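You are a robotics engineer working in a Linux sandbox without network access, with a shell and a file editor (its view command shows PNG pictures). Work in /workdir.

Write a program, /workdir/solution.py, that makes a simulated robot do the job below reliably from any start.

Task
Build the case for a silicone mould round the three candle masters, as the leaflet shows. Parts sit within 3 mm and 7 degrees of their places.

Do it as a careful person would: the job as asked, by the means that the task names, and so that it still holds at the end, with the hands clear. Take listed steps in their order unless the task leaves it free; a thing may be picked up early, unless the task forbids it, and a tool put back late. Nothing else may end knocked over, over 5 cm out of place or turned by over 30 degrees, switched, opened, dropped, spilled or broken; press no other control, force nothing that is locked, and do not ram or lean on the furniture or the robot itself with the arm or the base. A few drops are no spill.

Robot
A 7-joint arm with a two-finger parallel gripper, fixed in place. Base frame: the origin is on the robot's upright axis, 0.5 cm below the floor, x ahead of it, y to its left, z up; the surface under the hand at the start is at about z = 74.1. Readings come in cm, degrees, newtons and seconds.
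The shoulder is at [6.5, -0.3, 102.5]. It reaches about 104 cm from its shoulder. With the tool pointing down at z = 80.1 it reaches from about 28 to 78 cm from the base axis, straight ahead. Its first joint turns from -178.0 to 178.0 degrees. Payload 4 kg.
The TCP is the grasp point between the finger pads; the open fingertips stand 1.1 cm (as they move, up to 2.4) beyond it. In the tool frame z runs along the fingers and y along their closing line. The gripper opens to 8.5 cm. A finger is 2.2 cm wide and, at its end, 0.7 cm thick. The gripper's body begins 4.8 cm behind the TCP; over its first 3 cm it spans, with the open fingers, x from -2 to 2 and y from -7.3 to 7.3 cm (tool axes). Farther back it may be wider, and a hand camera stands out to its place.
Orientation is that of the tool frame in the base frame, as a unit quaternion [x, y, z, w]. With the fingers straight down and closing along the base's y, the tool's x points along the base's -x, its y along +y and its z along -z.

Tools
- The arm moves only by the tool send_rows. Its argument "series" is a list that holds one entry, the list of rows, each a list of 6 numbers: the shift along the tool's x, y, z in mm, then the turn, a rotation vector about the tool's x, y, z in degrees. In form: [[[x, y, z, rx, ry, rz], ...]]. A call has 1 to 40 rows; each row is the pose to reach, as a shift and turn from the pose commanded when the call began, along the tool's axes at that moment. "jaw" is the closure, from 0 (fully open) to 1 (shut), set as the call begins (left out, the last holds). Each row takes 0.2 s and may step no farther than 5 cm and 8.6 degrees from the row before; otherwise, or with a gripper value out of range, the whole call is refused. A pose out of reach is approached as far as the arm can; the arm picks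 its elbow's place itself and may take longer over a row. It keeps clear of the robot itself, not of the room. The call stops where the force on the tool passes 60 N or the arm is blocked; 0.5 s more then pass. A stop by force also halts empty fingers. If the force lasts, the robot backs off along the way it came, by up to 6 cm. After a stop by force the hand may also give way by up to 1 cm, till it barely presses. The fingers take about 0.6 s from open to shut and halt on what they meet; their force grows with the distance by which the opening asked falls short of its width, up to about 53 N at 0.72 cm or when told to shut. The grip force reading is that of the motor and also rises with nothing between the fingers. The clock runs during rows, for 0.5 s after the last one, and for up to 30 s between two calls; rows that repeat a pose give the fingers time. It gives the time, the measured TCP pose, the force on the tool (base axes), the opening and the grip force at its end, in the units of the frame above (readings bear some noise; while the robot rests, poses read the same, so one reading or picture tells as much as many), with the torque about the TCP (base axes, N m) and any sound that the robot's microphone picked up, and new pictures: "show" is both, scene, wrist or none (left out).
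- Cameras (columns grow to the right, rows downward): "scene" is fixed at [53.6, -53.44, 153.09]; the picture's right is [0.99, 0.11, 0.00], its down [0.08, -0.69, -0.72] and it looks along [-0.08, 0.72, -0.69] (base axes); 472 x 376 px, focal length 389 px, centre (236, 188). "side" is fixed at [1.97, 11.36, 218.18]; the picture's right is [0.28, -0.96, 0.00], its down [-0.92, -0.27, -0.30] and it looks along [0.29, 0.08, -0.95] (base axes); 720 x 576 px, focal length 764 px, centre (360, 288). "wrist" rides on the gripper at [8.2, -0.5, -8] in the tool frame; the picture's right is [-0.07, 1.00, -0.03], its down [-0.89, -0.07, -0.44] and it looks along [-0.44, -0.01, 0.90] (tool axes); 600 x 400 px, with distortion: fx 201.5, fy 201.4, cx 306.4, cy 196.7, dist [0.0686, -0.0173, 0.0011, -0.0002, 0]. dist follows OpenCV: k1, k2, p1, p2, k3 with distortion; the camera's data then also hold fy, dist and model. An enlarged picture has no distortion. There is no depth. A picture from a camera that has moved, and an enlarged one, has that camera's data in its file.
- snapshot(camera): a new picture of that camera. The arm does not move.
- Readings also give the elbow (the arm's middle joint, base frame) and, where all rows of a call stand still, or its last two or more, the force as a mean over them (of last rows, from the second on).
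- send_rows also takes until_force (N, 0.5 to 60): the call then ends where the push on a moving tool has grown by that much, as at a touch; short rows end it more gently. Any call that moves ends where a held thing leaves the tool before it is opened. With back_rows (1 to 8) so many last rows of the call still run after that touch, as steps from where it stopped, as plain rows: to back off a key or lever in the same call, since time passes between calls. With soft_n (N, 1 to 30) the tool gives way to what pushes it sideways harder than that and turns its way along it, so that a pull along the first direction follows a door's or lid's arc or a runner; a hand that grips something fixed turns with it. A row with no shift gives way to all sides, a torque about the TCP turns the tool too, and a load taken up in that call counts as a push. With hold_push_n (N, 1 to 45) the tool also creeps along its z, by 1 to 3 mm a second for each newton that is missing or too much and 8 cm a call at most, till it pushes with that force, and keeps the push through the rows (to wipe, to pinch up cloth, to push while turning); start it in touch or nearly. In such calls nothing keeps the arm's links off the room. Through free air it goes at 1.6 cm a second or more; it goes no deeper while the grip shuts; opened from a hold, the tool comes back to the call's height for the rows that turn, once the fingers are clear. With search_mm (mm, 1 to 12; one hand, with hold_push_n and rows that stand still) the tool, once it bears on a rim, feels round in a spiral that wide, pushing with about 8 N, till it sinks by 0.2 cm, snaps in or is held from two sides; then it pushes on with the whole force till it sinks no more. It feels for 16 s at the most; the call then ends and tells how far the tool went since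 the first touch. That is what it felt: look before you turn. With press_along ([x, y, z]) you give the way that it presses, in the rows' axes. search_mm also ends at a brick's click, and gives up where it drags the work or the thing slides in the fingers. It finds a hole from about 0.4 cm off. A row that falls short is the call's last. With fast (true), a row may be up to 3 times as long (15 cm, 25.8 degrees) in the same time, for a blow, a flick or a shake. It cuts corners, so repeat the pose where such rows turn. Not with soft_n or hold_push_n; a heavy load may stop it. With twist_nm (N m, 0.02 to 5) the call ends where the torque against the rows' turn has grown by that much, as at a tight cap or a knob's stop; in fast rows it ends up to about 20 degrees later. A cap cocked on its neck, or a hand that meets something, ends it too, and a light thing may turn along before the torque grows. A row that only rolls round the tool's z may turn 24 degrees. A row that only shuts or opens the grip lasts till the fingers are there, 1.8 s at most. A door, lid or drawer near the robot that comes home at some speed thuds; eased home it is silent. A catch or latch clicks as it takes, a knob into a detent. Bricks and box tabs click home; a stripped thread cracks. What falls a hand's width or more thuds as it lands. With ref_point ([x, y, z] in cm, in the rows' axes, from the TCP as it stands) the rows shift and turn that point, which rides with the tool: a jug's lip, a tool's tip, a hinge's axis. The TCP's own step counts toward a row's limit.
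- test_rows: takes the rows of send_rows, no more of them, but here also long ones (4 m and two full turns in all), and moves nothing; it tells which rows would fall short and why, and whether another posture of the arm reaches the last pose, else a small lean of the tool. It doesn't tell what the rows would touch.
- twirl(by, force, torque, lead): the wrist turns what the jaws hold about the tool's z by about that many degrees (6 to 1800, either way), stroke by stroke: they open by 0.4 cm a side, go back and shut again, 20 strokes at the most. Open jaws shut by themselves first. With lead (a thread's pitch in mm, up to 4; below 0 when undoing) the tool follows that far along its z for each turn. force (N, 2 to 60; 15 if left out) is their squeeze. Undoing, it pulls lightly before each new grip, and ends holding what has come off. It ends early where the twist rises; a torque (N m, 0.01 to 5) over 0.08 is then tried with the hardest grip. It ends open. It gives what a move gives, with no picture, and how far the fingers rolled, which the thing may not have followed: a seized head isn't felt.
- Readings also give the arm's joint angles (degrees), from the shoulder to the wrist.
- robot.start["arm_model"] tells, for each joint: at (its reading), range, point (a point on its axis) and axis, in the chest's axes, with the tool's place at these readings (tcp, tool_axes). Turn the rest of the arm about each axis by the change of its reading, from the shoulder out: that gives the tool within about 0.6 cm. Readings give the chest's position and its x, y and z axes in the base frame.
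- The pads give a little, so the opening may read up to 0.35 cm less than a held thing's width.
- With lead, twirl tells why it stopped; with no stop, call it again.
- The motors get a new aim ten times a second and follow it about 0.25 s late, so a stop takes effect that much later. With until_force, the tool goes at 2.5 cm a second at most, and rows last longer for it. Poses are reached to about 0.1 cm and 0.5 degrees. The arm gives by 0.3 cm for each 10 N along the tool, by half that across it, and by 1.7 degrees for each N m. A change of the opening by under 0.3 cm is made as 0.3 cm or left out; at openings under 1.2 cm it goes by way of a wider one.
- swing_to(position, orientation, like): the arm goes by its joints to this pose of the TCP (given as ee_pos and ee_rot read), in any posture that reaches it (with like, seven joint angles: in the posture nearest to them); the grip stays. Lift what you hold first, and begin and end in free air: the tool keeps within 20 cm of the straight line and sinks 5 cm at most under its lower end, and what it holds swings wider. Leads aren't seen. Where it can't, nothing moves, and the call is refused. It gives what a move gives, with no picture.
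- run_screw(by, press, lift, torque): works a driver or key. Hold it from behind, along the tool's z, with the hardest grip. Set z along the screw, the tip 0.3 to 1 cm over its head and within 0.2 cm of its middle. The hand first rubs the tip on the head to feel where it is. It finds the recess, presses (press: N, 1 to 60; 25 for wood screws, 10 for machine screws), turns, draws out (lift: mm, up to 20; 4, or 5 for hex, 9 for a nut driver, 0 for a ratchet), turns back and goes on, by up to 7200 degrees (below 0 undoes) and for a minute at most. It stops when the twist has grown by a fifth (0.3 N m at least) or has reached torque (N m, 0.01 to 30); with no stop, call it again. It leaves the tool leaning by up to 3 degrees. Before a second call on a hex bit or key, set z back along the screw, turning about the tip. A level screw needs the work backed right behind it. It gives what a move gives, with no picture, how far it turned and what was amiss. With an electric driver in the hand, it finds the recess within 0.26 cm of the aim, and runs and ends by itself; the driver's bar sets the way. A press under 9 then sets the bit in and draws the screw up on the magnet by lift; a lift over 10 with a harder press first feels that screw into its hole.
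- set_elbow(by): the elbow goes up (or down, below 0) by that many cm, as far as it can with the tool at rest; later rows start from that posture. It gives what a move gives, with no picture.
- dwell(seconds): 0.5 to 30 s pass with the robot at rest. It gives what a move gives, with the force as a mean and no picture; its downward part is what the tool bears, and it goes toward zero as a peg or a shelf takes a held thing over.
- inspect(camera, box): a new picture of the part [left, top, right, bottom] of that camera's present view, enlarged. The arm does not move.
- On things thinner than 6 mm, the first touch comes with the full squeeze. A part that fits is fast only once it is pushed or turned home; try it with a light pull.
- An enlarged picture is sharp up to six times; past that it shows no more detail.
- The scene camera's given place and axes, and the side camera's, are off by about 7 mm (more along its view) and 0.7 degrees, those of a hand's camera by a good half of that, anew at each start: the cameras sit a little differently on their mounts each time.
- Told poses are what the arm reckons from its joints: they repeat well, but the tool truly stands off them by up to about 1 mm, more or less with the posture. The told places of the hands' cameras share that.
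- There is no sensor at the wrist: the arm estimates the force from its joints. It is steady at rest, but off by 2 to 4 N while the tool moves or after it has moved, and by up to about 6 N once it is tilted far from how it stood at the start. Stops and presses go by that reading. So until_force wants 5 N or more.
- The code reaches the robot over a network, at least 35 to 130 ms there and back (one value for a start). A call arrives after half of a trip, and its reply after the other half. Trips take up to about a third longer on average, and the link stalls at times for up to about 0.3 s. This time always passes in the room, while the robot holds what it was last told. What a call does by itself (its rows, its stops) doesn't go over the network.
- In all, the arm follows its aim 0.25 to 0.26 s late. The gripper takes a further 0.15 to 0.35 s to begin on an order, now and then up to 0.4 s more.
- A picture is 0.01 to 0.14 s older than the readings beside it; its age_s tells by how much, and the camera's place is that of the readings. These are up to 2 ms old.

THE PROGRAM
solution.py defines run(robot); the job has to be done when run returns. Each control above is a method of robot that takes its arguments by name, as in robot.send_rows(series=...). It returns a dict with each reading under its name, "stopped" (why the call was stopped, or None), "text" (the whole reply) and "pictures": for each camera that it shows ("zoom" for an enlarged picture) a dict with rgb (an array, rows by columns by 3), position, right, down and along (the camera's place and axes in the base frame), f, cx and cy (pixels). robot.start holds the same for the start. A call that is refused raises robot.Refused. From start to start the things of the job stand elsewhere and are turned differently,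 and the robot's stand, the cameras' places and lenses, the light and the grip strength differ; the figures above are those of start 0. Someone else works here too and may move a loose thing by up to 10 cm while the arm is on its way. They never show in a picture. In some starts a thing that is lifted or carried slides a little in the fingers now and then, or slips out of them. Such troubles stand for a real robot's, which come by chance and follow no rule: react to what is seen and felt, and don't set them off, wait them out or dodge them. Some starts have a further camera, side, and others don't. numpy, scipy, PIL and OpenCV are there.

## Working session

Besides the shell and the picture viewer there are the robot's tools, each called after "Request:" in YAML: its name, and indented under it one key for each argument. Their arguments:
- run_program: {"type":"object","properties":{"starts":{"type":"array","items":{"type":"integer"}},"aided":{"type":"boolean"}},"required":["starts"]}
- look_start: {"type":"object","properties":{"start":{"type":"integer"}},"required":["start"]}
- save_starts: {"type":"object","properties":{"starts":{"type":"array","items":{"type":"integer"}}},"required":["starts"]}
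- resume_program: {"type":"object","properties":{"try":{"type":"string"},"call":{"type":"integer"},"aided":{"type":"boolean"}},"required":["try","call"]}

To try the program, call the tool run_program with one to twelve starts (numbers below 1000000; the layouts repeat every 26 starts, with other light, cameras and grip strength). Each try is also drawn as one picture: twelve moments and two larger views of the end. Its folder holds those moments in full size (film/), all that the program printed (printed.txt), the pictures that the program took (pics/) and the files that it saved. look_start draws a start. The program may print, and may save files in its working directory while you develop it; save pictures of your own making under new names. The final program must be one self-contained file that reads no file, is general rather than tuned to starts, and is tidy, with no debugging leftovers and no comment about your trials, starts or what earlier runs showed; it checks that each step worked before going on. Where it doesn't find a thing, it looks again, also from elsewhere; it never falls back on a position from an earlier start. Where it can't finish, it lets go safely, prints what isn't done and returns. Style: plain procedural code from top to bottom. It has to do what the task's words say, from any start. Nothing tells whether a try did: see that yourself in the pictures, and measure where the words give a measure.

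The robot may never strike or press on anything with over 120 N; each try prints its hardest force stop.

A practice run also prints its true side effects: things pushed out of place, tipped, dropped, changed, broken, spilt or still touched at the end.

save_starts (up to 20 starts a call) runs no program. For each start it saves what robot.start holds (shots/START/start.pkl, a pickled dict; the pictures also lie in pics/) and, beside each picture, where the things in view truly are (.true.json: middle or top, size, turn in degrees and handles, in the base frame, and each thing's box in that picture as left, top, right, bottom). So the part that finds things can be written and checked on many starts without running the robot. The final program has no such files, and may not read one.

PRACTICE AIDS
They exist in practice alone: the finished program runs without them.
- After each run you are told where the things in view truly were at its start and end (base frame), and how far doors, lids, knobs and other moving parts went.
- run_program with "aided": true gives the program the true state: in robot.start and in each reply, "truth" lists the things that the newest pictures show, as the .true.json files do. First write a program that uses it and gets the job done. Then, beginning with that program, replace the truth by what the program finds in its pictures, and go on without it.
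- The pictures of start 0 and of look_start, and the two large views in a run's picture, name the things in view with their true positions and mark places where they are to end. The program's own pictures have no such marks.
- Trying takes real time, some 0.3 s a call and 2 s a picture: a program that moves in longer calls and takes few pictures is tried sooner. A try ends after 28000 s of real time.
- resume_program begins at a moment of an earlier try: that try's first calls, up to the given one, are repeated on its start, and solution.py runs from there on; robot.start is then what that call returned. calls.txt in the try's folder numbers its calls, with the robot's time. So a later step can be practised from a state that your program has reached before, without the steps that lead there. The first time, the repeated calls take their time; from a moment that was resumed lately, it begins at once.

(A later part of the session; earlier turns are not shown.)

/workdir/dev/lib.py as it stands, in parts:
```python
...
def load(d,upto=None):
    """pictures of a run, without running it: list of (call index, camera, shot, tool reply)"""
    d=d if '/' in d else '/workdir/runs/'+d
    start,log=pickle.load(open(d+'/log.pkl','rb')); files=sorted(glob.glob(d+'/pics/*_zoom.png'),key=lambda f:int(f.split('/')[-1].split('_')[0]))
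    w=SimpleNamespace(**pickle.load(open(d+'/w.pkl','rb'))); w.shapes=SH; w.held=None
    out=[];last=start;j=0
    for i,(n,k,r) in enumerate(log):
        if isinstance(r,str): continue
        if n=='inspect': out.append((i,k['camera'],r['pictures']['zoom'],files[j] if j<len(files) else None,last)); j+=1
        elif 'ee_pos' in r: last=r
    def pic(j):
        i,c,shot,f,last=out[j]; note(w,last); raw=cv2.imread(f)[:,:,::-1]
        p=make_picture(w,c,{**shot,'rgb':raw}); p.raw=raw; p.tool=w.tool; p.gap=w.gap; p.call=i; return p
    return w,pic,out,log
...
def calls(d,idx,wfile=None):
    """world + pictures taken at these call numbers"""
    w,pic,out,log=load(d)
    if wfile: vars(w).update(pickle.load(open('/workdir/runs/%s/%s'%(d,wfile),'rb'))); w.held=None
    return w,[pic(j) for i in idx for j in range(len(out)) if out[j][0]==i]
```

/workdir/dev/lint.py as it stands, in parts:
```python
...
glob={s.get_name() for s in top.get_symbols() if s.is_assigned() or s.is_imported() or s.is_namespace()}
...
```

View /workdir/runs/039_start318/film.png

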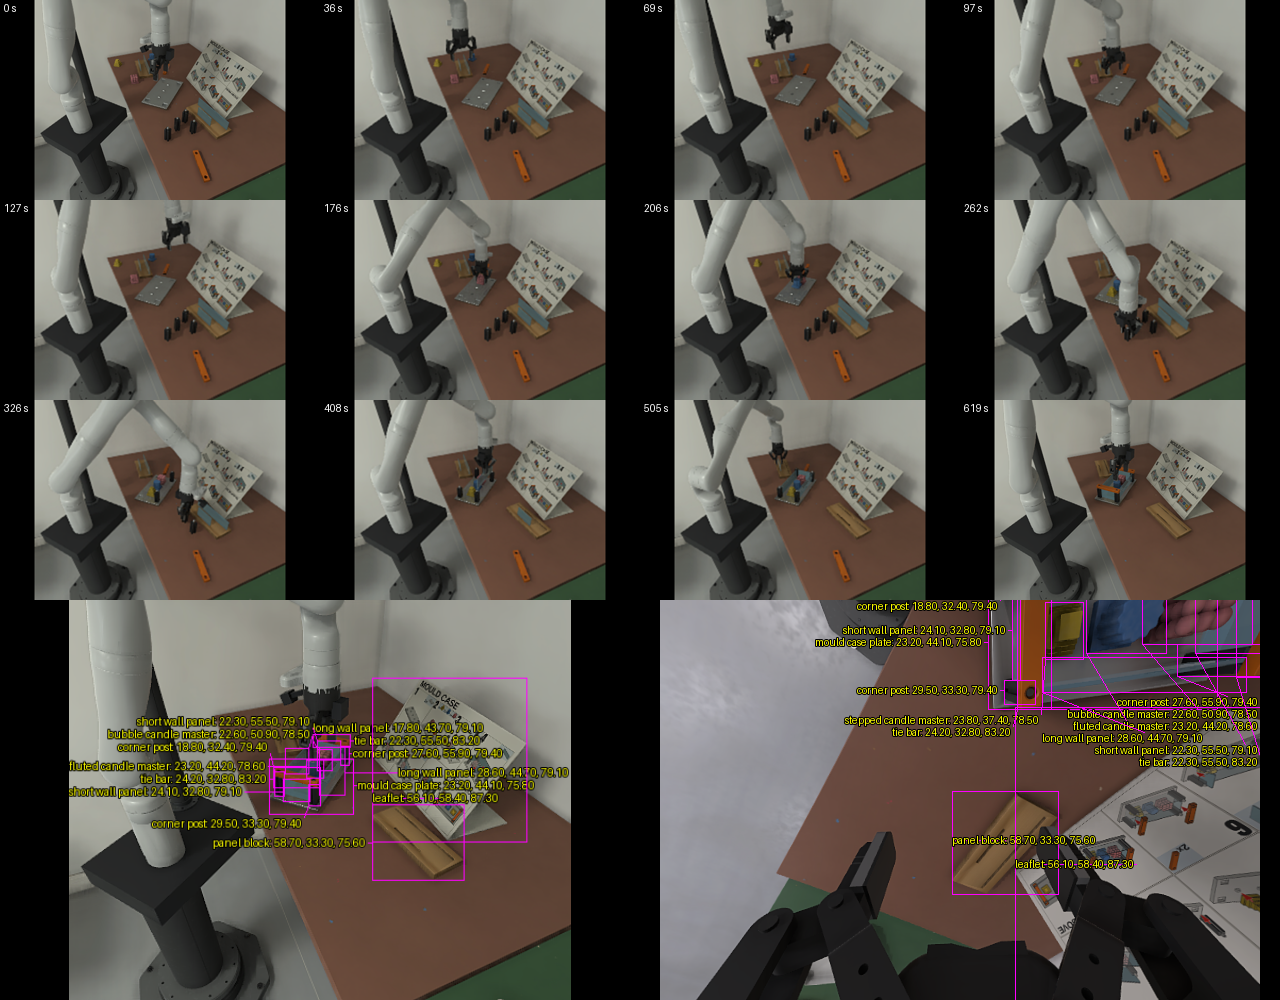

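View /workdir/runs/039_start311/film.png

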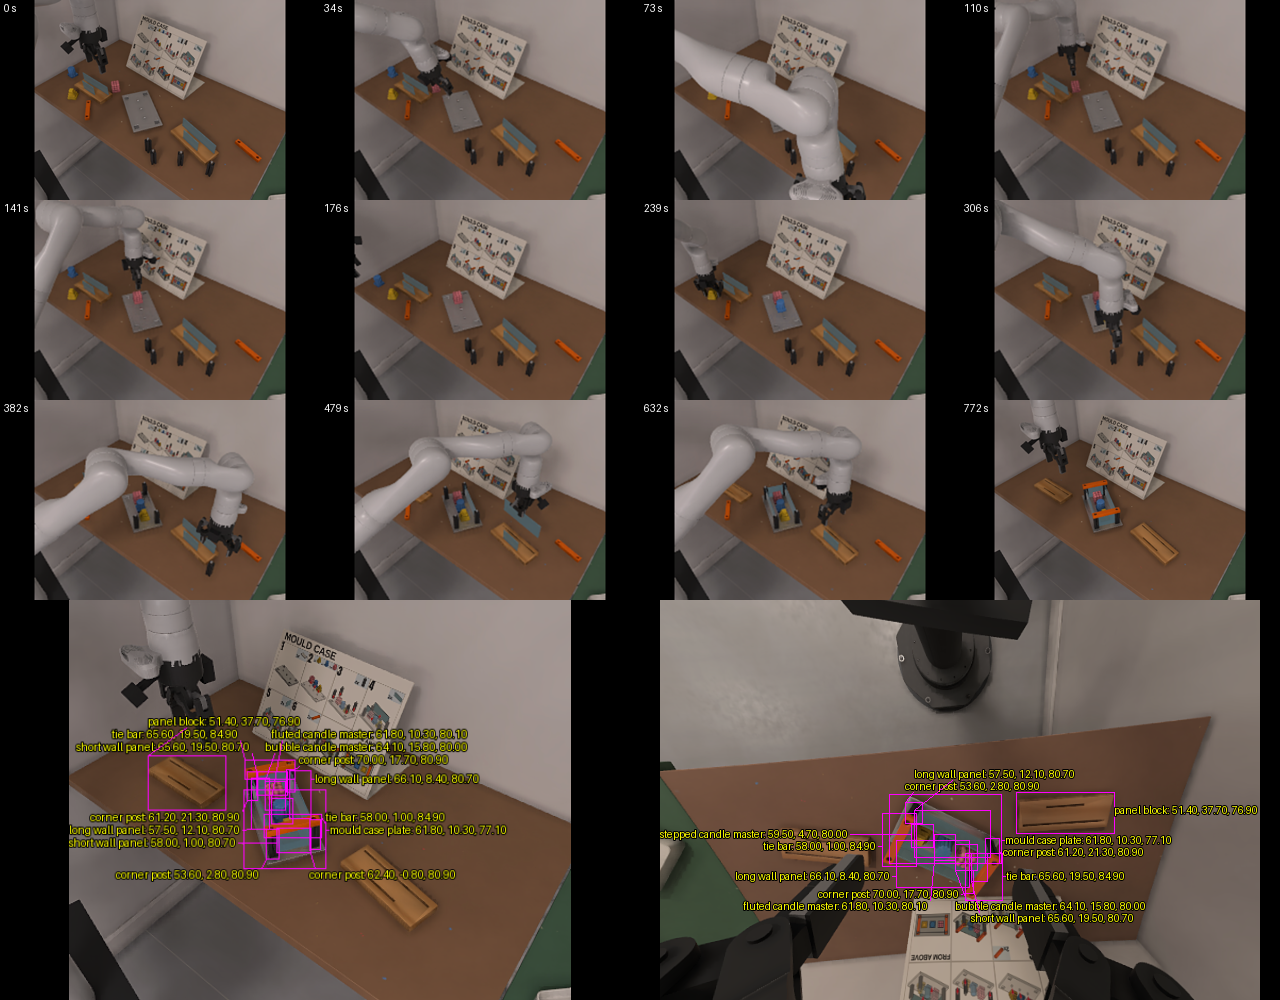

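```bash
cd /workdir && cat > dev/seq.py <<'EOF'
import sys
for d in sys.argv[1:]:
    L=[l.split() for l in open(d+'/calls.txt')]
    s=''
    prev=''
    for l in L:
        c={'swing_to':'S','inspect':'i','send_rows':'r','snapshot':'p'}.get(l[3],'?')
        if c=='S' and prev!='S': s+=' %s:'%l[0]
        s+=c; prev=c
    print(d[-3:],s,'\n')
EOF
python3 dev/seq.py runs/039_start3*; ls runs/039_start311/pics | head -8; ls runs/039_start311/pics | wc -l
```

```text
311  1:Si 3:Si 5:Si 7:Si 9:Si 11:Si 13:Si 15:Si 17:Si 19:Si 21:Srirrr 27:Si 29:Si 31:Si 33:Si 35:Si 37:Si 39:Si 41:Si 43:Siiiiiiiiiii 55:Siirrirrriir 67:Sriiirriirrrii 81:Siirrirrrr 91:Si 93:Si 95:Si 97:SSii 101:SSiirrirriir 113:Sriiiriiirriirrrii 131:Siirrirrii 141:Sriiirriirrrii 155:Siirrirrii 165:Sriiirriirrrii 179:Siirrirrii 189:Sriiirriirrrii 203:Siirrirrii 213:Sriiirriirrrii 227:Sii 230:Srrirrii 238:Sriiirriirrrii 252:Siirrirrii 262:Sririirrriirrrii 278:Siirrirrii 288:Sririirrrrririirririirrrririirrrriirrrii 328:Siirrirrii 338:Sriiirriirrrii 352:Siirrirrrrr 363:Si 365:Si 367:Si 369:Sii 372:Siirrirrii 382:Sriiirriirrrii 396:Siirrirrii 406:Sriiirriirrrii 420:Siirrirriir 431:Sriiiriiirriirrrii 449:Si 451:Si 453:Si 455:Sii 458:S 

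312  1:Si 3:Si 5:Si 7:Si 9:Si 11:Si 13:Si 15:Si 17:Si 19:Si 21:Srirrr 27:Si 29:Si 31:Si 33:Si 35:Si 37:Si 39:Si 41:Si 43:Siiiiiiiiiii 55:Siirrirrr 64:Si 66:Si 68:Si 70:Sii 73:Siirrirrii 83:Sriiirriirrrii 97:Siirrirrii 107:Sriiirriirrrii 121:Siirrirrii 131:Sriiirriirrrii 145:Siirrirrii 155:Sriiirriirrrii 169:Siirrirrii 179:Sriiirriirrrii 193:Siirrirrii 203:Sriiirriirrrii 217:Siirrirrii 227:Sriiirriirrrii 241:Siirrirrii 251:Sriiirriirrrii 265:Siirrirrriir 277:Sririirrrrririirrriirrrii 302:Siirrirrriir 314:Sriiirriirrrii 328:Siirrirrrrr 339:Si 341:Si 343:Si 345:Sii 348:Siirrirrriir 360:Sriiirriirrrii 374:Siirrirrii 384:Sriiirriirrrii 398:Siirrirrii 408:Sriiirriirrrii 422:Si 424:Si 426:Si 428:Sii 431:S 

313  1:Si 3:Si 5:Si 7:Si 9:Si 11:Si 13:Si 15:Si 17:Si 19:Si 21:Srirrr 27:Si 29:Si 31:Si 33:Si 35:Si 37:Si 39:Si 41:Si 43:Siiiiiiiiiii 55:Siirrirrii 65:Sriiirriirrrii 79:Siirrirrrrr 90:Si 92:Si 94:Si 96:Sii 99:Siirrirrii 109:Sriiirriirrrii 123:Siirrirrii 133:Sriiiriiirriirrrii 151:Siirrirrii 161:Sriiirriirrrii 175:Siirrirrii 185:Sriiirriirrrii 199:Siirrirrii 209:Sriiirriirrrii 223:Siirrirrii 233:Sriiirriirrrii 247:Siirrirrii 257:Sriiirriirrrii 271:Siirrirrii 281:Sriiirriirrrii 295:Siirrirrii 305:Sriiirriirrrii 319:Siirrirrii 329:Sriiirriirrrii 343:Siirrirrrrr 354:Si 356:Si 358:Si 360:Sii 363:Siirrirrii 373:Sriiirriirrrii 387:Siirrirrii 397:Sriiirriirrrii 411:Si 413:Si 415:Si 417:Sii 420:S 

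314  1:Si 3:Si 5:Si 7:Si 9:Si 11:Si 13:Si 15:Si 17:Si 19:Si 21:Srirrr 27:Si 29:Si 31:Si 33:Si 35:Si 37:Si 39:Si 41:Si 43:Siiiiiiiiiii 55:Siirrirrii 65:Sriiirriirrrii 79:Siirrirrii 89:Sriiirriirrrii 103:Siirrirriir 114:Sriiirriirrrii 128:Siirrirrii 138:Sriiirriirrrii 152:Siirrirrii 162:Sriiirriirrrii 176:Siirrirrii 186:Sriiirriirrrii 200:Siirrirrii 210:Sriiirriirrrii 224:Siirrirrii 234:Sririirrriirrrii 250:Siirrirrriir 262:Sririirrriirrrii 278:Siirrirrii 288:Sriiirriirrrii 302:Siirrirrriir 314:Sriiirriirrrii 328:Siirrirrii 338:Sriiirriirrrii 352:Siirrirrriir 364:Sriiirriirrrii 378:Si 380:Si 382:Si 384:Sii 387:S 

315  1:Si 3:Si 5:Si 7:Si 9:Si 11:Si 13:Si 15:Si 17:Si 19:Si 21:Srirrr 27:Si 29:Si 31:Si 33:Si 35:Si 37:Si 39:Si 41:Si 43:Siiiiiiiiiii 55:Siirrirrii 65:Sriiirriirrrii 79:Siirrirrii 89:Sriiirriirrrii 103:Siirrirrii 113:Sriiirriirrrii 127:Siirrirrii 137:Sriiirriirrrii 151:Siirrirrii 161:Sriiirriirrrii 175:Siirrirrii 185:Sriiirriirrrii 199:Siirrirrii 209:Sriiirrriiirrriiirriirrrii 235:Siirrirrii 245:Sriiirriirrrii 259:Siirrirrii 269:Sriiirriirrrii 283:Siirrirrii 293:Sriiirriirrrii 307:Siirrirrii 317:Sriiirriirrrii 331:Siirrirrii 341:Sriiirriirrrii 355:Siirrirriir 366:Sriiiriiirriirrrii 384:Si 386:Si 388:Si 390:Sii 393:S 

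316  1:Si 3:Si 5:Si 7:Si 9:Si 11:Si 13:Si 15:Si 17:Si 19:Si 21:Srirrr 27:Si 29:Si 31:Si 33:Si 35:Si 37:Si 39:Si 41:Si 43:Siiiiiiiiiii 55:Siirrirrii 65:Sririirrriirrrii 81:Siirrirrii 91:Sriiirriirrrii 105:Siirrirrii 115:Sriiiriiirriirrrii 133:Siirrirrii 143:Sriiirriirrrii 157:Siirrirrii 167:Sriiirriirrrii 181:Siirrirrii 191:Sriiirriirrrii 205:Siirrirrriir 217:Sriiirriirrrii 231:Siirrirrriir 243:Sriiirriirrrii 257:Siirrirrii 267:Sriiirriirrrii 281:Siirrirrrrr 292:Si 294:Si 296:Si 298:Sii 301:Siirrirrriir 313:Sriiirriirrrii 327:Siirrirriir 338:Sriiiriiirriirrrii 356:Siirrirrii 366:Sriiirriirrrii 380:Siirrirrii 390:SSriiirriirrrii 405:Si 407:Si 409:Si 411:Sii 414:S 

317  1:Si 3:Si 5:Si 7:Si 9:Si 11:Si 13:Si 15:Si 17:Si 19:Si 21:Srirrr 27:Si 29:Si 31:Si 33:Si 35:Si 37:Si 39:Si 41:Si 43:Siiiiiiiiiii 55:Siirrirrii 65:Sriiirriirrrii 79:Siirrirriir 90:Sriiirriirrrii 104:Siirrirrii 114:Sriiirriirrrii 128:Siirrirrii 138:Sriiirriirrrii 152:Siirrirrii 162:Sriiirriirrrii 176:Siirrirrii 186:Sriiirriirrrii 200:Siirrirrii 210:Sriiirriirrrii 224:Siirrirrriir 236:Sriiirriirrrii 250:Siirrirrii 260:Sriiirriirrrii 274:Siirrirrriir 286:Sriiirriirrrii 300:Siirrirrii 310:Sriiirriirrrii 324:Siirrirrii 334:Sriiirriirrrii 348:Siirrirriir 359:SSriiirriirrrii 374:Si 376:Si 378:Si 380:Sii 383:S 

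318  1:Si 3:Si 5:Si 7:Si 9:Si 11:Si 13:Si 15:Si 17:Si 19:Si 21:Srirr 26:Si 28:Si 30:Si 32:Si 34:Si 36:Si 38:Si 40:Si 42:Si 44:Si 46:Srirrr 52:Si 54:Si 56:Si 58:Si 60:Si 62:Si 64:Si 66:Si 68:Siiiiiiiiiii 80:Siirrirrii 90:Sriiirriirrrii 104:Siirrirrii 114:Sriiirriirrrii 128:Siirrirrii 138:Sriiirriirrrii 152:Siirrirrii 162:Sriiirriirrrii 176:Siirrirrii 186:Sriiirriirrrii 200:Siirrirrii 210:Sriiirriirrrii 224:Siirrirrii 234:Sriiirriirrrii 248:Siirrirrii 258:Sriiirriirrrii 272:Siirrirrriir 284:Sriiirriirrrii 298:Siirrirrii 308:Sriiirriirrrii 322:Siirrirrriir 334:Sriiirriirrrii 348:Siirrirrii 358:Sriiirriirrrii 372:Siirrirriir 383:Sriiirriirrrii 397:Si 399:Si 401:Sii 404:S 

319  1:Si 3:Si 5:Si 7:Si 9:Si 11:Si 13:Si 15:Si 17:Si 19:Si 21:Srirrr 27:Si 29:Si 31:Si 33:Si 35:Si 37:Si 39:Si 41:Si 43:Siiiiiiiiiii 55:SSSSiirrirrriir 70:Sririirrriirrrii 86:Siirrirrii 96:Sriiirriirrrii 110:Siirrirrii 120:Sriiirriirrrii 134:Siirrirrii 144:Sriiirriirrrii 158:Siirrirrii 168:Sriiirriirrrii 182:Siirrirrii 192:Sriiirriirrrii 206:Siirrirrii 216:Sriiirriirrrii 230:Siirrirrii 240:Sriiirriirrrii 254:Siirrirrii 264:Sriiiriiirriirrrii 282:Siirrirrrrr 293:Si 295:Si 297:Si 299:Sii 302:Siirrirrii 312:Sriiirriirrrii 326:Siirrirrii 336:Sriiirriirrrii 350:Siirrirrii 360:Sriiirriirrrii 374:Siirrirrii 384:Sriiirriirrrii 398:Si 400:Si 402:Si 404:Sii 407:S 

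320  1:Si 3:Si 5:Si 7:Si 9:Si 11:Si 13:Si 15:Si 17:Si 19:Si 21:Srirrr 27:Si 29:Si 31:Si 33:Si 35:Si 37:Si 39:Si 41:Si 43:Siiiiiiiiiii 55:Siirrirrii 65:Sriiirriirrrii 79:Siirrirrii 89:Sriiirriirrrii 103:Siirrirrii 113:Sriiirriirrrii 127:Siirrirrii 137:Sriiirriirrrii 151:Siirrirrii 161:Sriiirriirrrii 175:Siirrirrii 185:Sriiirriirrrii 199:Siirrirrii 209:Sriiirriirrrii 223:Siirrirrriir 235:Sriiirriirrrii 249:Siirrirrii 259:Sriiiriiirrriiirriirrrii 283:Siirrirrriir 295:Sririirrriirrrii 311:Siirrirrii 321:Sririirrriirrrii 337:Siirrirrii 347:Sriiirriirrrii 361:Siirrirrii 371:Srrr 375:Si 377:Si 379:Si 381:Sii 384:Siirrirrii 394:Sriiirriirrrii 408:Si 410:Si 412:Si 414:Sii 417:S 

321  1:Si 3:Si 5:Si 7:Si 9:Si 11:Si 13:Si 15:Si 17:Si 19:Si 21:Srirrr 27:Si 29:Si 31:Si 33:Si 35:Si 37:Si 39:Si 41:Si 43:Siiiiiiiiiii 55:Siirrirrii 65:Sririirrriirrrii 81:Siirrirriir 92:Sriiirriirrrii 106:Siirrirrii 116:Sriiirriirrrii 130:Siirrirrii 140:Sriiirriirrrii 154:Siirrirrii 164:Sriiirriirrrii 178:Siirrirrii 188:Sriiirriirrrii 202:Siirrirrii 212:Sriiirriirrrii 226:Siirrirrriir 238:Sriiirriirrrii 252:Siirrirrii 262:Sriiirriirrrii 276:Siirrirrriir 288:Sririirrriirrrii 304:Siirrirrii 314:Sririirrriirrrii 330:Siirrirrii 340:Sriiirriirrrii 354:Siirrirrii 364:Sririirrriirrrii 380:Si 382:Si 384:Si 386:Sii 389:S 

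322  1:Si 3:Si 5:Si 7:Si 9:Si 11:Si 13:Si 15:Si 17:Si 19:Si 21:Srirrr 27:Si 29:Si 31:Si 33:Si 35:Si 37:Si 39:Si 41:Si 43:Siiiiiiiiiii 55:Siirrirrii 65:Sririirrriirrrii 81:Siirrirrii 91:Sriiirriirrrii 105:Sii 108:Srrirrii 116:Sriiirriirrrii 130:Siirrirrii 140:Sriiirriirrrii 154:Siirrirrii 164:Sriiirriirrrii 178:Siirrirrii 188:Sriiirriirrrii 202:Siirrirrii 212:Sriiirriirrrii 226:Siirrirrriir 238:Sririirrriirrrii 254:Siirrirrii 264:Sririirrriirrrii 280:Siirrirrriir 292:Sriiirriirrrii 306:Siirrirrriir 318:Sriiirriirrrii 332:Siirrirrii 342:Sriiirriirrrii 356:Siirrirriir 367:Sriiirriirrrii 381:Si 383:Si 385:Si 387:Sii 390:S 

000_scene.json
000_scene.png
000_side.json
000_side.png
000_wrist.json
000_wrist.png
003_zoom.json
003_zoom.png
450
```

```bash
cd /workdir && cat > /tmp/end039.txt <<'EOF'
311 P 61.8 10.3 77.1 -112|c 62.4 -0.8 80.9 -23|c 70.0 17.7 80.9 -112|c 53.6 2.8 80.9 -22|c 61.2 21.3 80.9 -112|b 64.1 15.8 80.0 -112|f 61.8 10.3 80.1 -22|s 59.5 4.7 80.0 158|L 66.1 8.4 80.7 68|S 65.6 19.5 80.7 158|T 65.6 19.5 84.9 68|L 57.5 12.1 80.7 -112|S 58.0 1.0 80.7 -22|T 58.0 1.0 84.9 -112
312 P 61.6 24.4 75.3 -54|c 59.5 35.8 79.3 -54|c 71.8 18.8 79.3 -54|c 63.7 12.9 79.3 -54|c 51.4 30.0 79.3 36|b 57.9 29.4 78.4 126|f 61.6 24.4 78.4 -144|s 65.3 19.3 78.4 -144|L 57.6 21.5 79.1 -54|S 67.8 15.8 79.1 -144|T 55.5 32.9 83.5 -54|L 65.7 27.3 79.1 126|S 55.5 32.9 79.1 -144|T 67.8 15.8 83.5 126
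313 P 51.7 42.6 79.5 127|c 49.7 52.5 83.5 37|c 53.8 32.6 83.5 37|c 60.7 37.9 83.5 -53|c 42.7 47.3 83.5 -53|b 48.5 47.0 82.5 -53|f 51.8 42.6 82.6 127|s 55.1 38.2 82.5 36|L 48.2 40.0 83.2 127|S 57.3 35.3 83.2 37|T 57.3 35.3 87.6 -53|L 55.2 45.2 83.2 -53|S 46.2 49.9 83.2 -143|T 46.2 49.9 87.6 127
314 P 58.7 36.4 74.3 145|c 69.0 34.6 78.2 55|c 53.6 45.6 78.2 -35|c 48.4 38.2 78.2 55|c 63.8 27.3 78.2 -35|b 54.1 39.7 77.3 145|f 58.7 36.5 77.3 -35|s 63.3 33.2 77.3 55|L 61.3 40.1 77.9 -35|S 51.0 41.9 77.9 55|T 51.0 41.9 82.2 -35|L 56.1 32.7 77.9 145|S 66.5 31.0 77.9 -125|T 66.4 30.9 82.2 145
315 P 59.2 23.8 73.3 50|c 68.5 28.1 76.9 140|c 56.7 13.9 76.9 -130|c 49.9 19.6 76.9 -40|c 61.8 33.7 76.9 -130|b 62.7 28.0 76.0 -130|f 59.2 23.9 76.1 140|s 55.7 19.6 76.0 50|L 55.9 26.7 76.7 -130|S 53.3 16.7 76.7 140|T 53.3 16.8 80.7 -130|L 62.6 21.1 76.7 -130|S 65.2 30.9 76.7 -40|T 65.1 31.0 80.7 50
316 P 45.5 44.8 76.4 140|c 57.8 41.7 80.1 -40|c 40.3 56.3 80.1 50|c 50.8 33.3 80.1 -40|c 33.3 48.0 80.1 50|b 40.3 49.2 79.2 140|f 45.5 44.8 79.3 -130|s 50.8 40.4 79.2 140|L 49.0 48.9 79.9 140|S 36.7 52.1 79.9 -130|T 54.3 37.5 84.0 -40|L 42.0 40.7 79.9 140|S 54.3 37.5 79.9 -130|T 36.8 52.2 84.0 140
317 P 63.4 27.1 66.1 -54|c 73.1 22.0 69.5 -54|c 61.3 37.9 69.5 -54|c 53.7 32.3 69.5 37|c 65.5 16.3 69.5 -54|b 59.9 31.9 68.7 36|f 63.4 27.1 68.8 -144|s 66.9 22.3 68.7 -54|L 67.2 30.0 69.3 126|S 57.5 35.2 69.3 36|T 69.3 19.2 73.0 127|L 59.6 24.3 69.3 126|S 69.3 19.1 69.3 36|T 57.5 35.1 73.0 126
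318 P 23.2 44.1 75.8 95|c 18.8 32.4 79.4 95|c 27.6 55.9 79.4 5|c 16.9 55.0 79.4 5|c 29.5 33.3 79.4 5|b 22.6 50.9 78.5 95|f 23.2 44.2 78.6 -175|s 23.8 37.4 78.5 5|L 17.8 43.7 79.1 95|S 24.1 32.8 79.1 5|T 24.2 32.8 83.2 95|L 28.6 44.7 79.1 -85|S 22.3 55.5 79.1 -175|T 22.3 55.5 83.2 95
319 P 50.7 42.1 73.5 -122|c 51.8 51.7 77.4 -122|c 58.9 47.4 77.4 -122|c 49.7 32.5 77.4 58|c 42.6 36.9 77.4 -32|b 53.5 46.5 76.5 -32|f 50.8 42.1 76.5 -32|s 48.0 37.7 76.5 148|L 54.2 39.9 77.1 58|S 55.4 49.6 77.1 -32|T 46.1 34.7 81.4 58|L 47.2 44.3 77.1 -122|S 46.2 34.7 77.1 148|T 55.3 49.6 81.4 -122
320 P 49.7 25.5 65.8 23|c 56.1 32.7 69.5 -68|c 40.1 26.0 69.5 113|c 59.3 25.1 69.5 -66|c 43.3 18.3 69.5 23|b 44.9 23.5 68.6 23|f 49.7 25.5 68.6 113|s 54.5 27.6 68.6 23|L 48.1 29.3 69.2 23|S 41.7 22.1 69.2 113|T 41.7 22.2 73.3 -157|L 51.3 21.7 69.2 -157|S 57.6 28.9 69.2 -67|T 57.7 28.9 73.3 23
321 P 50.3 35.4 75.3 7|c 39.5 38.9 78.9 8|c 59.8 41.5 78.9 -82|c 61.1 31.8 78.9 -83|c 40.7 29.2 78.9 -83|b 44.2 34.6 78.1 8|f 50.3 35.3 78.1 -173|s 56.4 36.2 78.1 -172|L 49.6 40.2 78.7 7|S 40.1 34.0 78.7 97|T 60.5 36.7 82.7 7|L 50.9 30.5 78.7 -173|S 60.5 36.7 78.7 -83|T 40.1 34.0 82.7 -173
322 P 51.3 35.7 75.9 -80|c 44.6 45.2 79.7 -82|c 48.1 24.5 79.7 -80|c 54.5 46.9 79.7 10|c 58.0 26.2 79.7 -81|b 50.3 41.9 78.8 -170|f 51.2 35.7 78.8 -170|s 52.3 29.5 78.8 10|L 46.4 34.8 79.4 100|S 53.0 25.4 79.4 10|T 53.1 25.3 83.6 100|L 56.2 36.5 79.4 -80|S 49.6 46.0 79.4 -170|T 49.6 46.1 83.6 100
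EOF
cat > dev/endchk.py <<'EOF'
import sys,numpy as np
for line in open(sys.argv[1]):
    n,rest=line.split(' ',1); it=[(p.split()[0],np.array(p.split()[1:],float)) for p in rest.split('|')]
    P=it[0][1]; a=np.radians(P[3]); R=np.array([[np.cos(a),np.sin(a)],[-np.sin(a),np.cos(a)]])
    loc=[(k,R@(v[:2]-P[:2]),v[2]-P[2],v[3]-P[3]) for k,v in it[1:]]
    X,Y=np.mean([abs(p) for k,p,_,_ in loc if k=='c'],0); M=np.mean([abs(p[0]) for k,p,_,_ in loc if k in'bs'])
    want=dict(c=(X,Y),b=(M,0),s=(M,0),f=(0,0),L=(0,Y),S=(X,0),T=(X,0))
    e=max(np.linalg.norm(abs(p)-want[k]) for k,p,_,_ in loc); t=max(abs((y+45)%90-45) for *_,y in loc)
    print(n,'worst %.1f mm %.0f deg'%(10*e,t),{k:sorted({round(z,1) for q,_,z,_ in loc if q==k}) for k in 'cbfsLST'})
EOF
python3 dev/endchk.py /tmp/end039.txt | sed 's/np.float64//g'
```

```text
311 worst 1.6 mm 1 deg {'c': [(3.8)], 'b': [(2.9)], 'f': [(3.0)], 's': [(2.9)], 'L': [(3.6)], 'S': [(3.6)], 'T': [(7.8)]}
312 worst 1.0 mm 0 deg {'c': [(4.0)], 'b': [(3.1)], 'f': [(3.1)], 's': [(3.1)], 'L': [(3.8)], 'S': [(3.8)], 'T': [(8.2)]}
313 worst 1.1 mm 1 deg {'c': [(4.0)], 'b': [(3.0)], 'f': [(3.1)], 's': [(3.0)], 'L': [(3.7)], 'S': [(3.7)], 'T': [(8.1)]}
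314 worst 1.1 mm 0 deg {'c': [(3.9)], 'b': [(3.0)], 'f': [(3.0)], 's': [(3.0)], 'L': [(3.6)], 'S': [(3.6)], 'T': [(7.9)]}
315 worst 1.3 mm 0 deg {'c': [(3.6)], 'b': [(2.7)], 'f': [(2.8)], 's': [(2.7)], 'L': [(3.4)], 'S': [(3.4)], 'T': [(7.4)]}
316 worst 0.8 mm 0 deg {'c': [(3.7)], 'b': [(2.8)], 'f': [(2.9)], 's': [(2.8)], 'L': [(3.5)], 'S': [(3.5)], 'T': [(7.6)]}
317 worst 1.5 mm 1 deg {'c': [(3.4)], 'b': [(2.6)], 'f': [(2.7)], 's': [(2.6)], 'L': [(3.2)], 'S': [(3.2)], 'T': [(6.9)]}
318 worst 1.4 mm 0 deg {'c': [(3.6)], 'b': [(2.7)], 'f': [(2.8)], 's': [(2.7)], 'L': [(3.3)], 'S': [(3.3)], 'T': [(7.4)]}
319 worst 1.3 mm 0 deg {'c': [(3.9)], 'b': [(3.0)], 'f': [(3.0)], 's': [(3.0)], 'L': [(3.6)], 'S': [(3.6)], 'T': [(7.9)]}
320 worst 0.9 mm 1 deg {'c': [(3.7)], 'b': [(2.8)], 'f': [(2.8)], 's': [(2.8)], 'L': [(3.4)], 'S': [(3.4)], 'T': [(7.5)]}
321 worst 1.5 mm 1 deg {'c': [(3.6)], 'b': [(2.8)], 'f': [(2.8)], 's': [(2.8)], 'L': [(3.4)], 'S': [(3.4)], 'T': [(7.4)]}
322 worst 1.4 mm 2 deg {'c': [(3.8)], 'b': [(2.9)], 'f': [(2.9)], 's': [(2.9)], 'L': [(3.5)], 'S': [(3.5)], 'T': [(7.7)]}
```

```bash
cd /workdir && ls runs/039_start311/pics | grep png | tr '\n' ' ' | cut -c1-900; echo; cat runs/039_start311/pics/003_zoom.json | head -c 900; echo; cat dev/mont.py; ls runs/039_start311/film
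```

```text
000_scene.png 000_side.png 000_wrist.png 003_zoom.png 005_zoom.png 008_zoom.png 010_zoom.png 013_zoom.png 015_zoom.png 018_zoom.png 021_zoom.png 023_zoom.png 026_zoom.png 030_zoom.png 037_zoom.png 039_zoom.png 041_zoom.png 044_zoom.png 046_zoom.png 048_zoom.png 051_zoom.png 053_zoom.png 056_zoom.png 057_zoom.png 058_zoom.png 059_zoom.png 060_zoom.png 061_zoom.png 062_zoom.png 063_zoom.png 064_zoom.png 065_zoom.png 066_zoom.png 069_zoom.png 070_zoom.png 074_zoom.png 079_zoom.png 080_zoom.png 085_zoom.png 086_zoom.png 087_zoom.png 090_zoom.png 091_zoom.png 096_zoom.png 097_zoom.png 099_zoom.png 100_zoom.png 104_zoom.png 112_zoom.png 114_zoom.png 116_zoom.png 120_zoom.png 121_zoom.png 125_zoom.png 126_zoom.png 129_zoom.png 133_zoom.png 134_zoom.png 139_zoom.png 140_zoom.png 141_zoom.png 143_zoom.png 144_zoom.png 145_zoom.png 148_zoom.png 149_zoom.png 154_zoom.png 155_zoom.png 157_zoom.png 1

{"position": [56.85, -15.68, 124.61], "right": [-0.9829, 0.0334, -0.1812], "down": [-0.0277, 0.9456, 0.3242], "along": [0.1822, 0.3236, -0.9285], "f": 253.2, "cx": 299.4, "cy": 272.8, "age_s": 0.056}
import sys,cv2,numpy as np
def mont(files,out,cols,scale=1.0):
    ims=[cv2.imread(f) if isinstance(f,str) else f for f in files]
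    ims=[cv2.resize(i,None,fx=scale,fy=scale,interpolation=cv2.INTER_AREA if scale<1 else cv2.INTER_CUBIC) for i in ims]
    h=max(i.shape[0] for i in ims); w=max(i.shape[1] for i in ims)
    rows=(len(ims)+cols-1)//cols
    M=np.zeros((rows*h,cols*w,3),np.uint8)
    for k,i in enumerate(ims):
        r,c=divmod(k,cols); M[r*h:r*h+i.shape[0],c*w:c*w+i.shape[1]]=i
    cv2.imwrite(out,M)
if __name__=='__main__':
    mont(sys.argv[4:],sys.argv[1],int(sys.argv[2]),float(sys.argv[3]))
00_0s.png
01_34s.png
02_73s.png
03_110s.png
04_141s.png
05_176s.png
06_239s.png
07_306s.png
08_382s.png
09_479s.png
10_632s.png
11_772s.png
```

```bash
cd /workdir && cat > dev/around.py <<'EOF'
import sys,glob,cv2,numpy as np,os
# usage: around.py out  dir:call,call,...  ...
rows=[]
for spec in sys.argv[2:]:
    d,cs=spec.split(':'); d='runs/'+d
    L=[l.split() for l in open(d+'/calls.txt')]; ins=[int(l[0]) for l in L if l[3]=='inspect']
    F=sorted(glob.glob(d+'/pics/*_zoom.png'),key=lambda f:int(os.path.basename(f).split('_')[0])); assert len(F)==len(ins),(len(F),len(ins))
    row=[]
    for c in map(int,cs.split(',')):
        im=cv2.imread(F[ins.index(c)]); s=min(300/im.shape[1],240/im.shape[0]); im=cv2.resize(im,None,fx=s,fy=s,interpolation=cv2.INTER_AREA)
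        t=np.zeros((244,304,3),np.uint8); t[:im.shape[0],:im.shape[1]]=np.clip(im*1.4,0,255); cv2.putText(t,'%s #%d'%(d[-3:],c),(3,14),0,0.5,(0,255,255),1); row.append(t)
    rows.append(np.hstack(row))
W=max(r.shape[1] for r in rows); cv2.imwrite(sys.argv[1],np.vstack([np.pad(r,((0,0),(0,W-r.shape[1]),(0,0))) for r in rows]))
EOF
python3 dev/around.py /tmp/a1.png 039_start311:82,86,92,103,107 039_start311:353,357,364,373,377 039_start312:56,60,65,74,78 039_start312:329,333,340,349,353
python3 dev/around.py /tmp/a2.png 039_start313:80,84,91,100,104 039_start313:344,348,355,364,368 039_start316:282,286,293,302,306 039_start319:283,287,294,303,307 039_start320:362,369,376,385,389
```

```text
(no output)
```

View /tmp/a1.png

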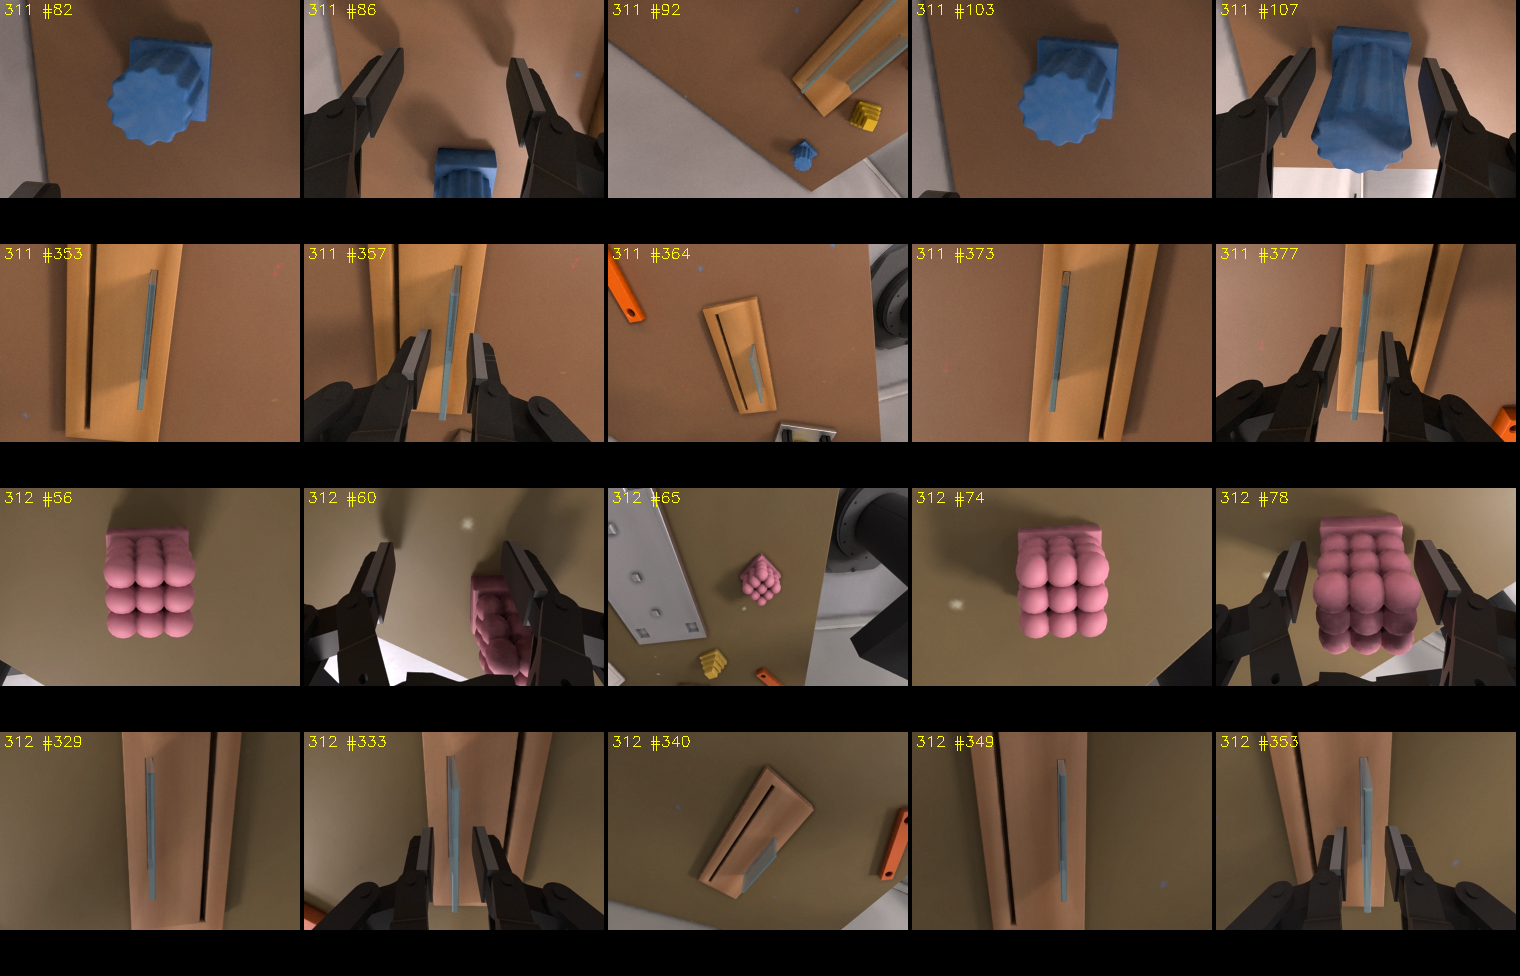

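View /tmp/a2.png

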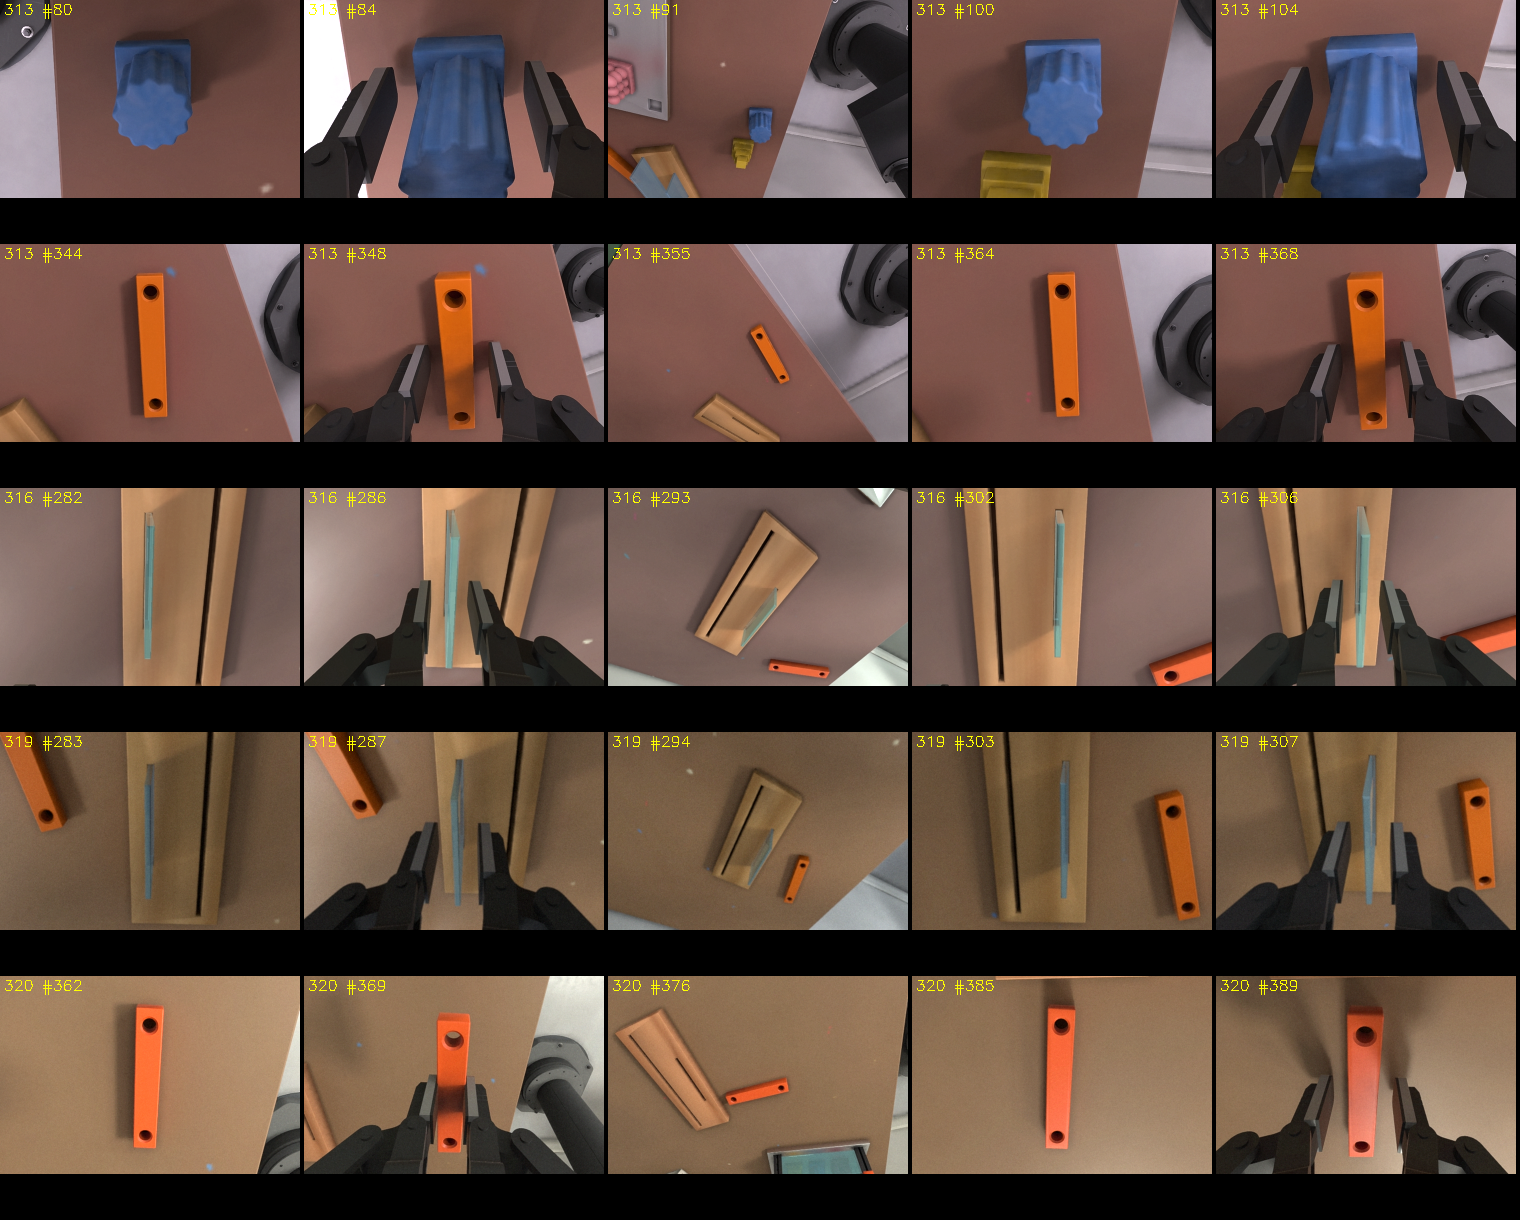

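```bash
cd /workdir && cmp solution.py runs/039_start322/solution.py && echo same && python3 dev/lint.py && head -20 solution.py && python3 - <<'EOF'
import glob,cv2,numpy as np,os
T=[]
for k in range(311,323):
    d='runs/039_start%d'%k
    L=[l.split() for l in open(d+'/calls.txt')]; ins=[int(l[0]) for l in L if l[3]=='inspect']
    F=sorted(glob.glob(d+'/pics/*_zoom.png'),key=lambda f:int(os.path.basename(f).split('_')[0]))
    row=[]
    for f in (F[ins.index(67 if k==318 else 42)],F[-2]):
        im=cv2.imread(f); s=min(260/im.shape[1],200/im.shape[0]); im=cv2.resize(im,None,fx=s,fy=s,interpolation=cv2.INTER_AREA)
        t=np.zeros((204,262,3),np.uint8); t[:im.shape[0],:im.shape[1]]=np.clip(im*1.3,0,255); cv2.putText(t,str(k),(3,14),0,0.5,(0,255,255),1); row.append(t)
    T.append(np.hstack(row))
cv2.imwrite('/tmp/a3.png',np.vstack([np.hstack(T[i:i+3]) for i in range(0,12,3)]))
EOF
```

```text
same
unused globals []
suspect words [] blank runs 0
"""Builds the mould case: masters, corner posts, long panels, short panels, tie bars.

Parts are found by colour in the hand camera's pictures, and their poses are
measured by fitting solid models to the picture edges. Lengths are in cm, angles
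in degrees and poses are 4 x 4 matrices. A part's origin is the middle of its foot.
"""
from itertools import chain, product
from types import SimpleNamespace

import cv2
import numpy as np
from numpy.linalg import inv, norm
from scipy import ndimage
from scipy.spatial import ConvexHull, KDTree
from scipy.spatial.transform import Rotation

MASTERS = ("bubble", "fluted", "stepped")
PANELS = ("long", "short")
BASES = ("plate", "block")
COUNTS = {"bubble": 1, "fluted": 1, "stepped": 1, "post": 4, "tie": 2, "long": 2, "short": 2}
```

View /tmp/a3.png

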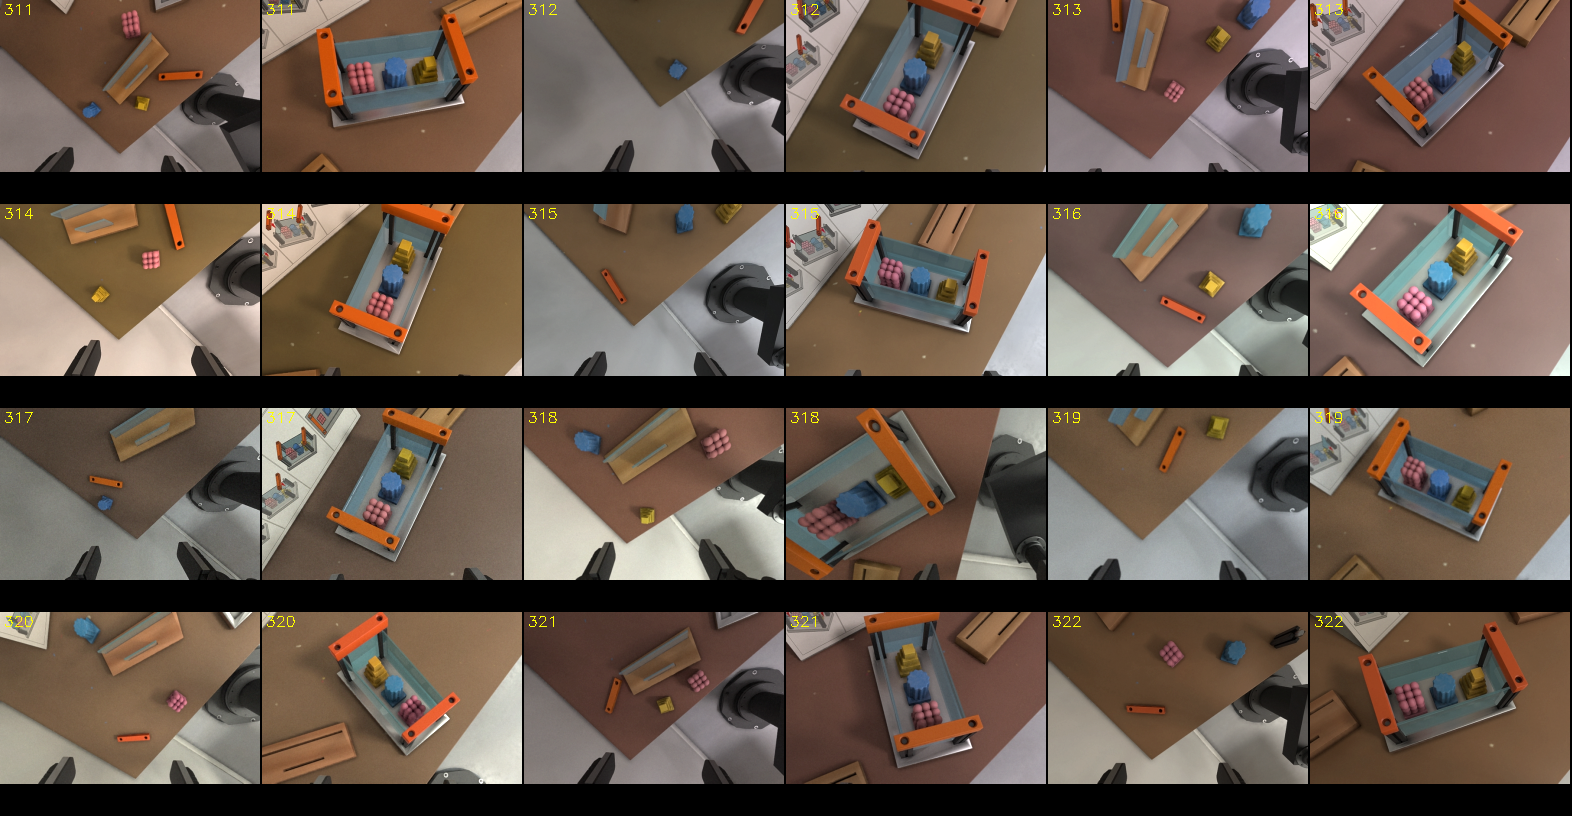

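```bash
cd /workdir && python3 - <<'EOF'
import glob,cv2,numpy as np,os
T=[]
for k in range(311,323):
    d='runs/039_start%d'%k
    L=[l.split() for l in open(d+'/calls.txt')]; ins=[int(l[0]) for l in L if l[3]=='inspect']
    F=sorted(glob.glob(d+'/pics/*_zoom.png'),key=lambda f:int(os.path.basename(f).split('_')[0]))
    im=cv2.imread(F[ins.index(69 if k==318 else 44)]); s=min(390/im.shape[1],290/im.shape[0]); im=cv2.resize(im,None,fx=s,fy=s,interpolation=cv2.INTER_AREA)
    t=np.zeros((270,392,3),np.uint8); t[:im.shape[0],:im.shape[1]]=im[:270]; cv2.putText(t,str(k),(3,14),0,0.5,(0,0,255),1); T.append(t)
cv2.imwrite('/tmp/a4.png',np.vstack([np.hstack(T[i:i+4]) for i in range(0,12,4)]))
EOF
python3 dev/around.py /tmp/a5.png 039_start318:2,6,20,23,27
```

```text
(no output)
```

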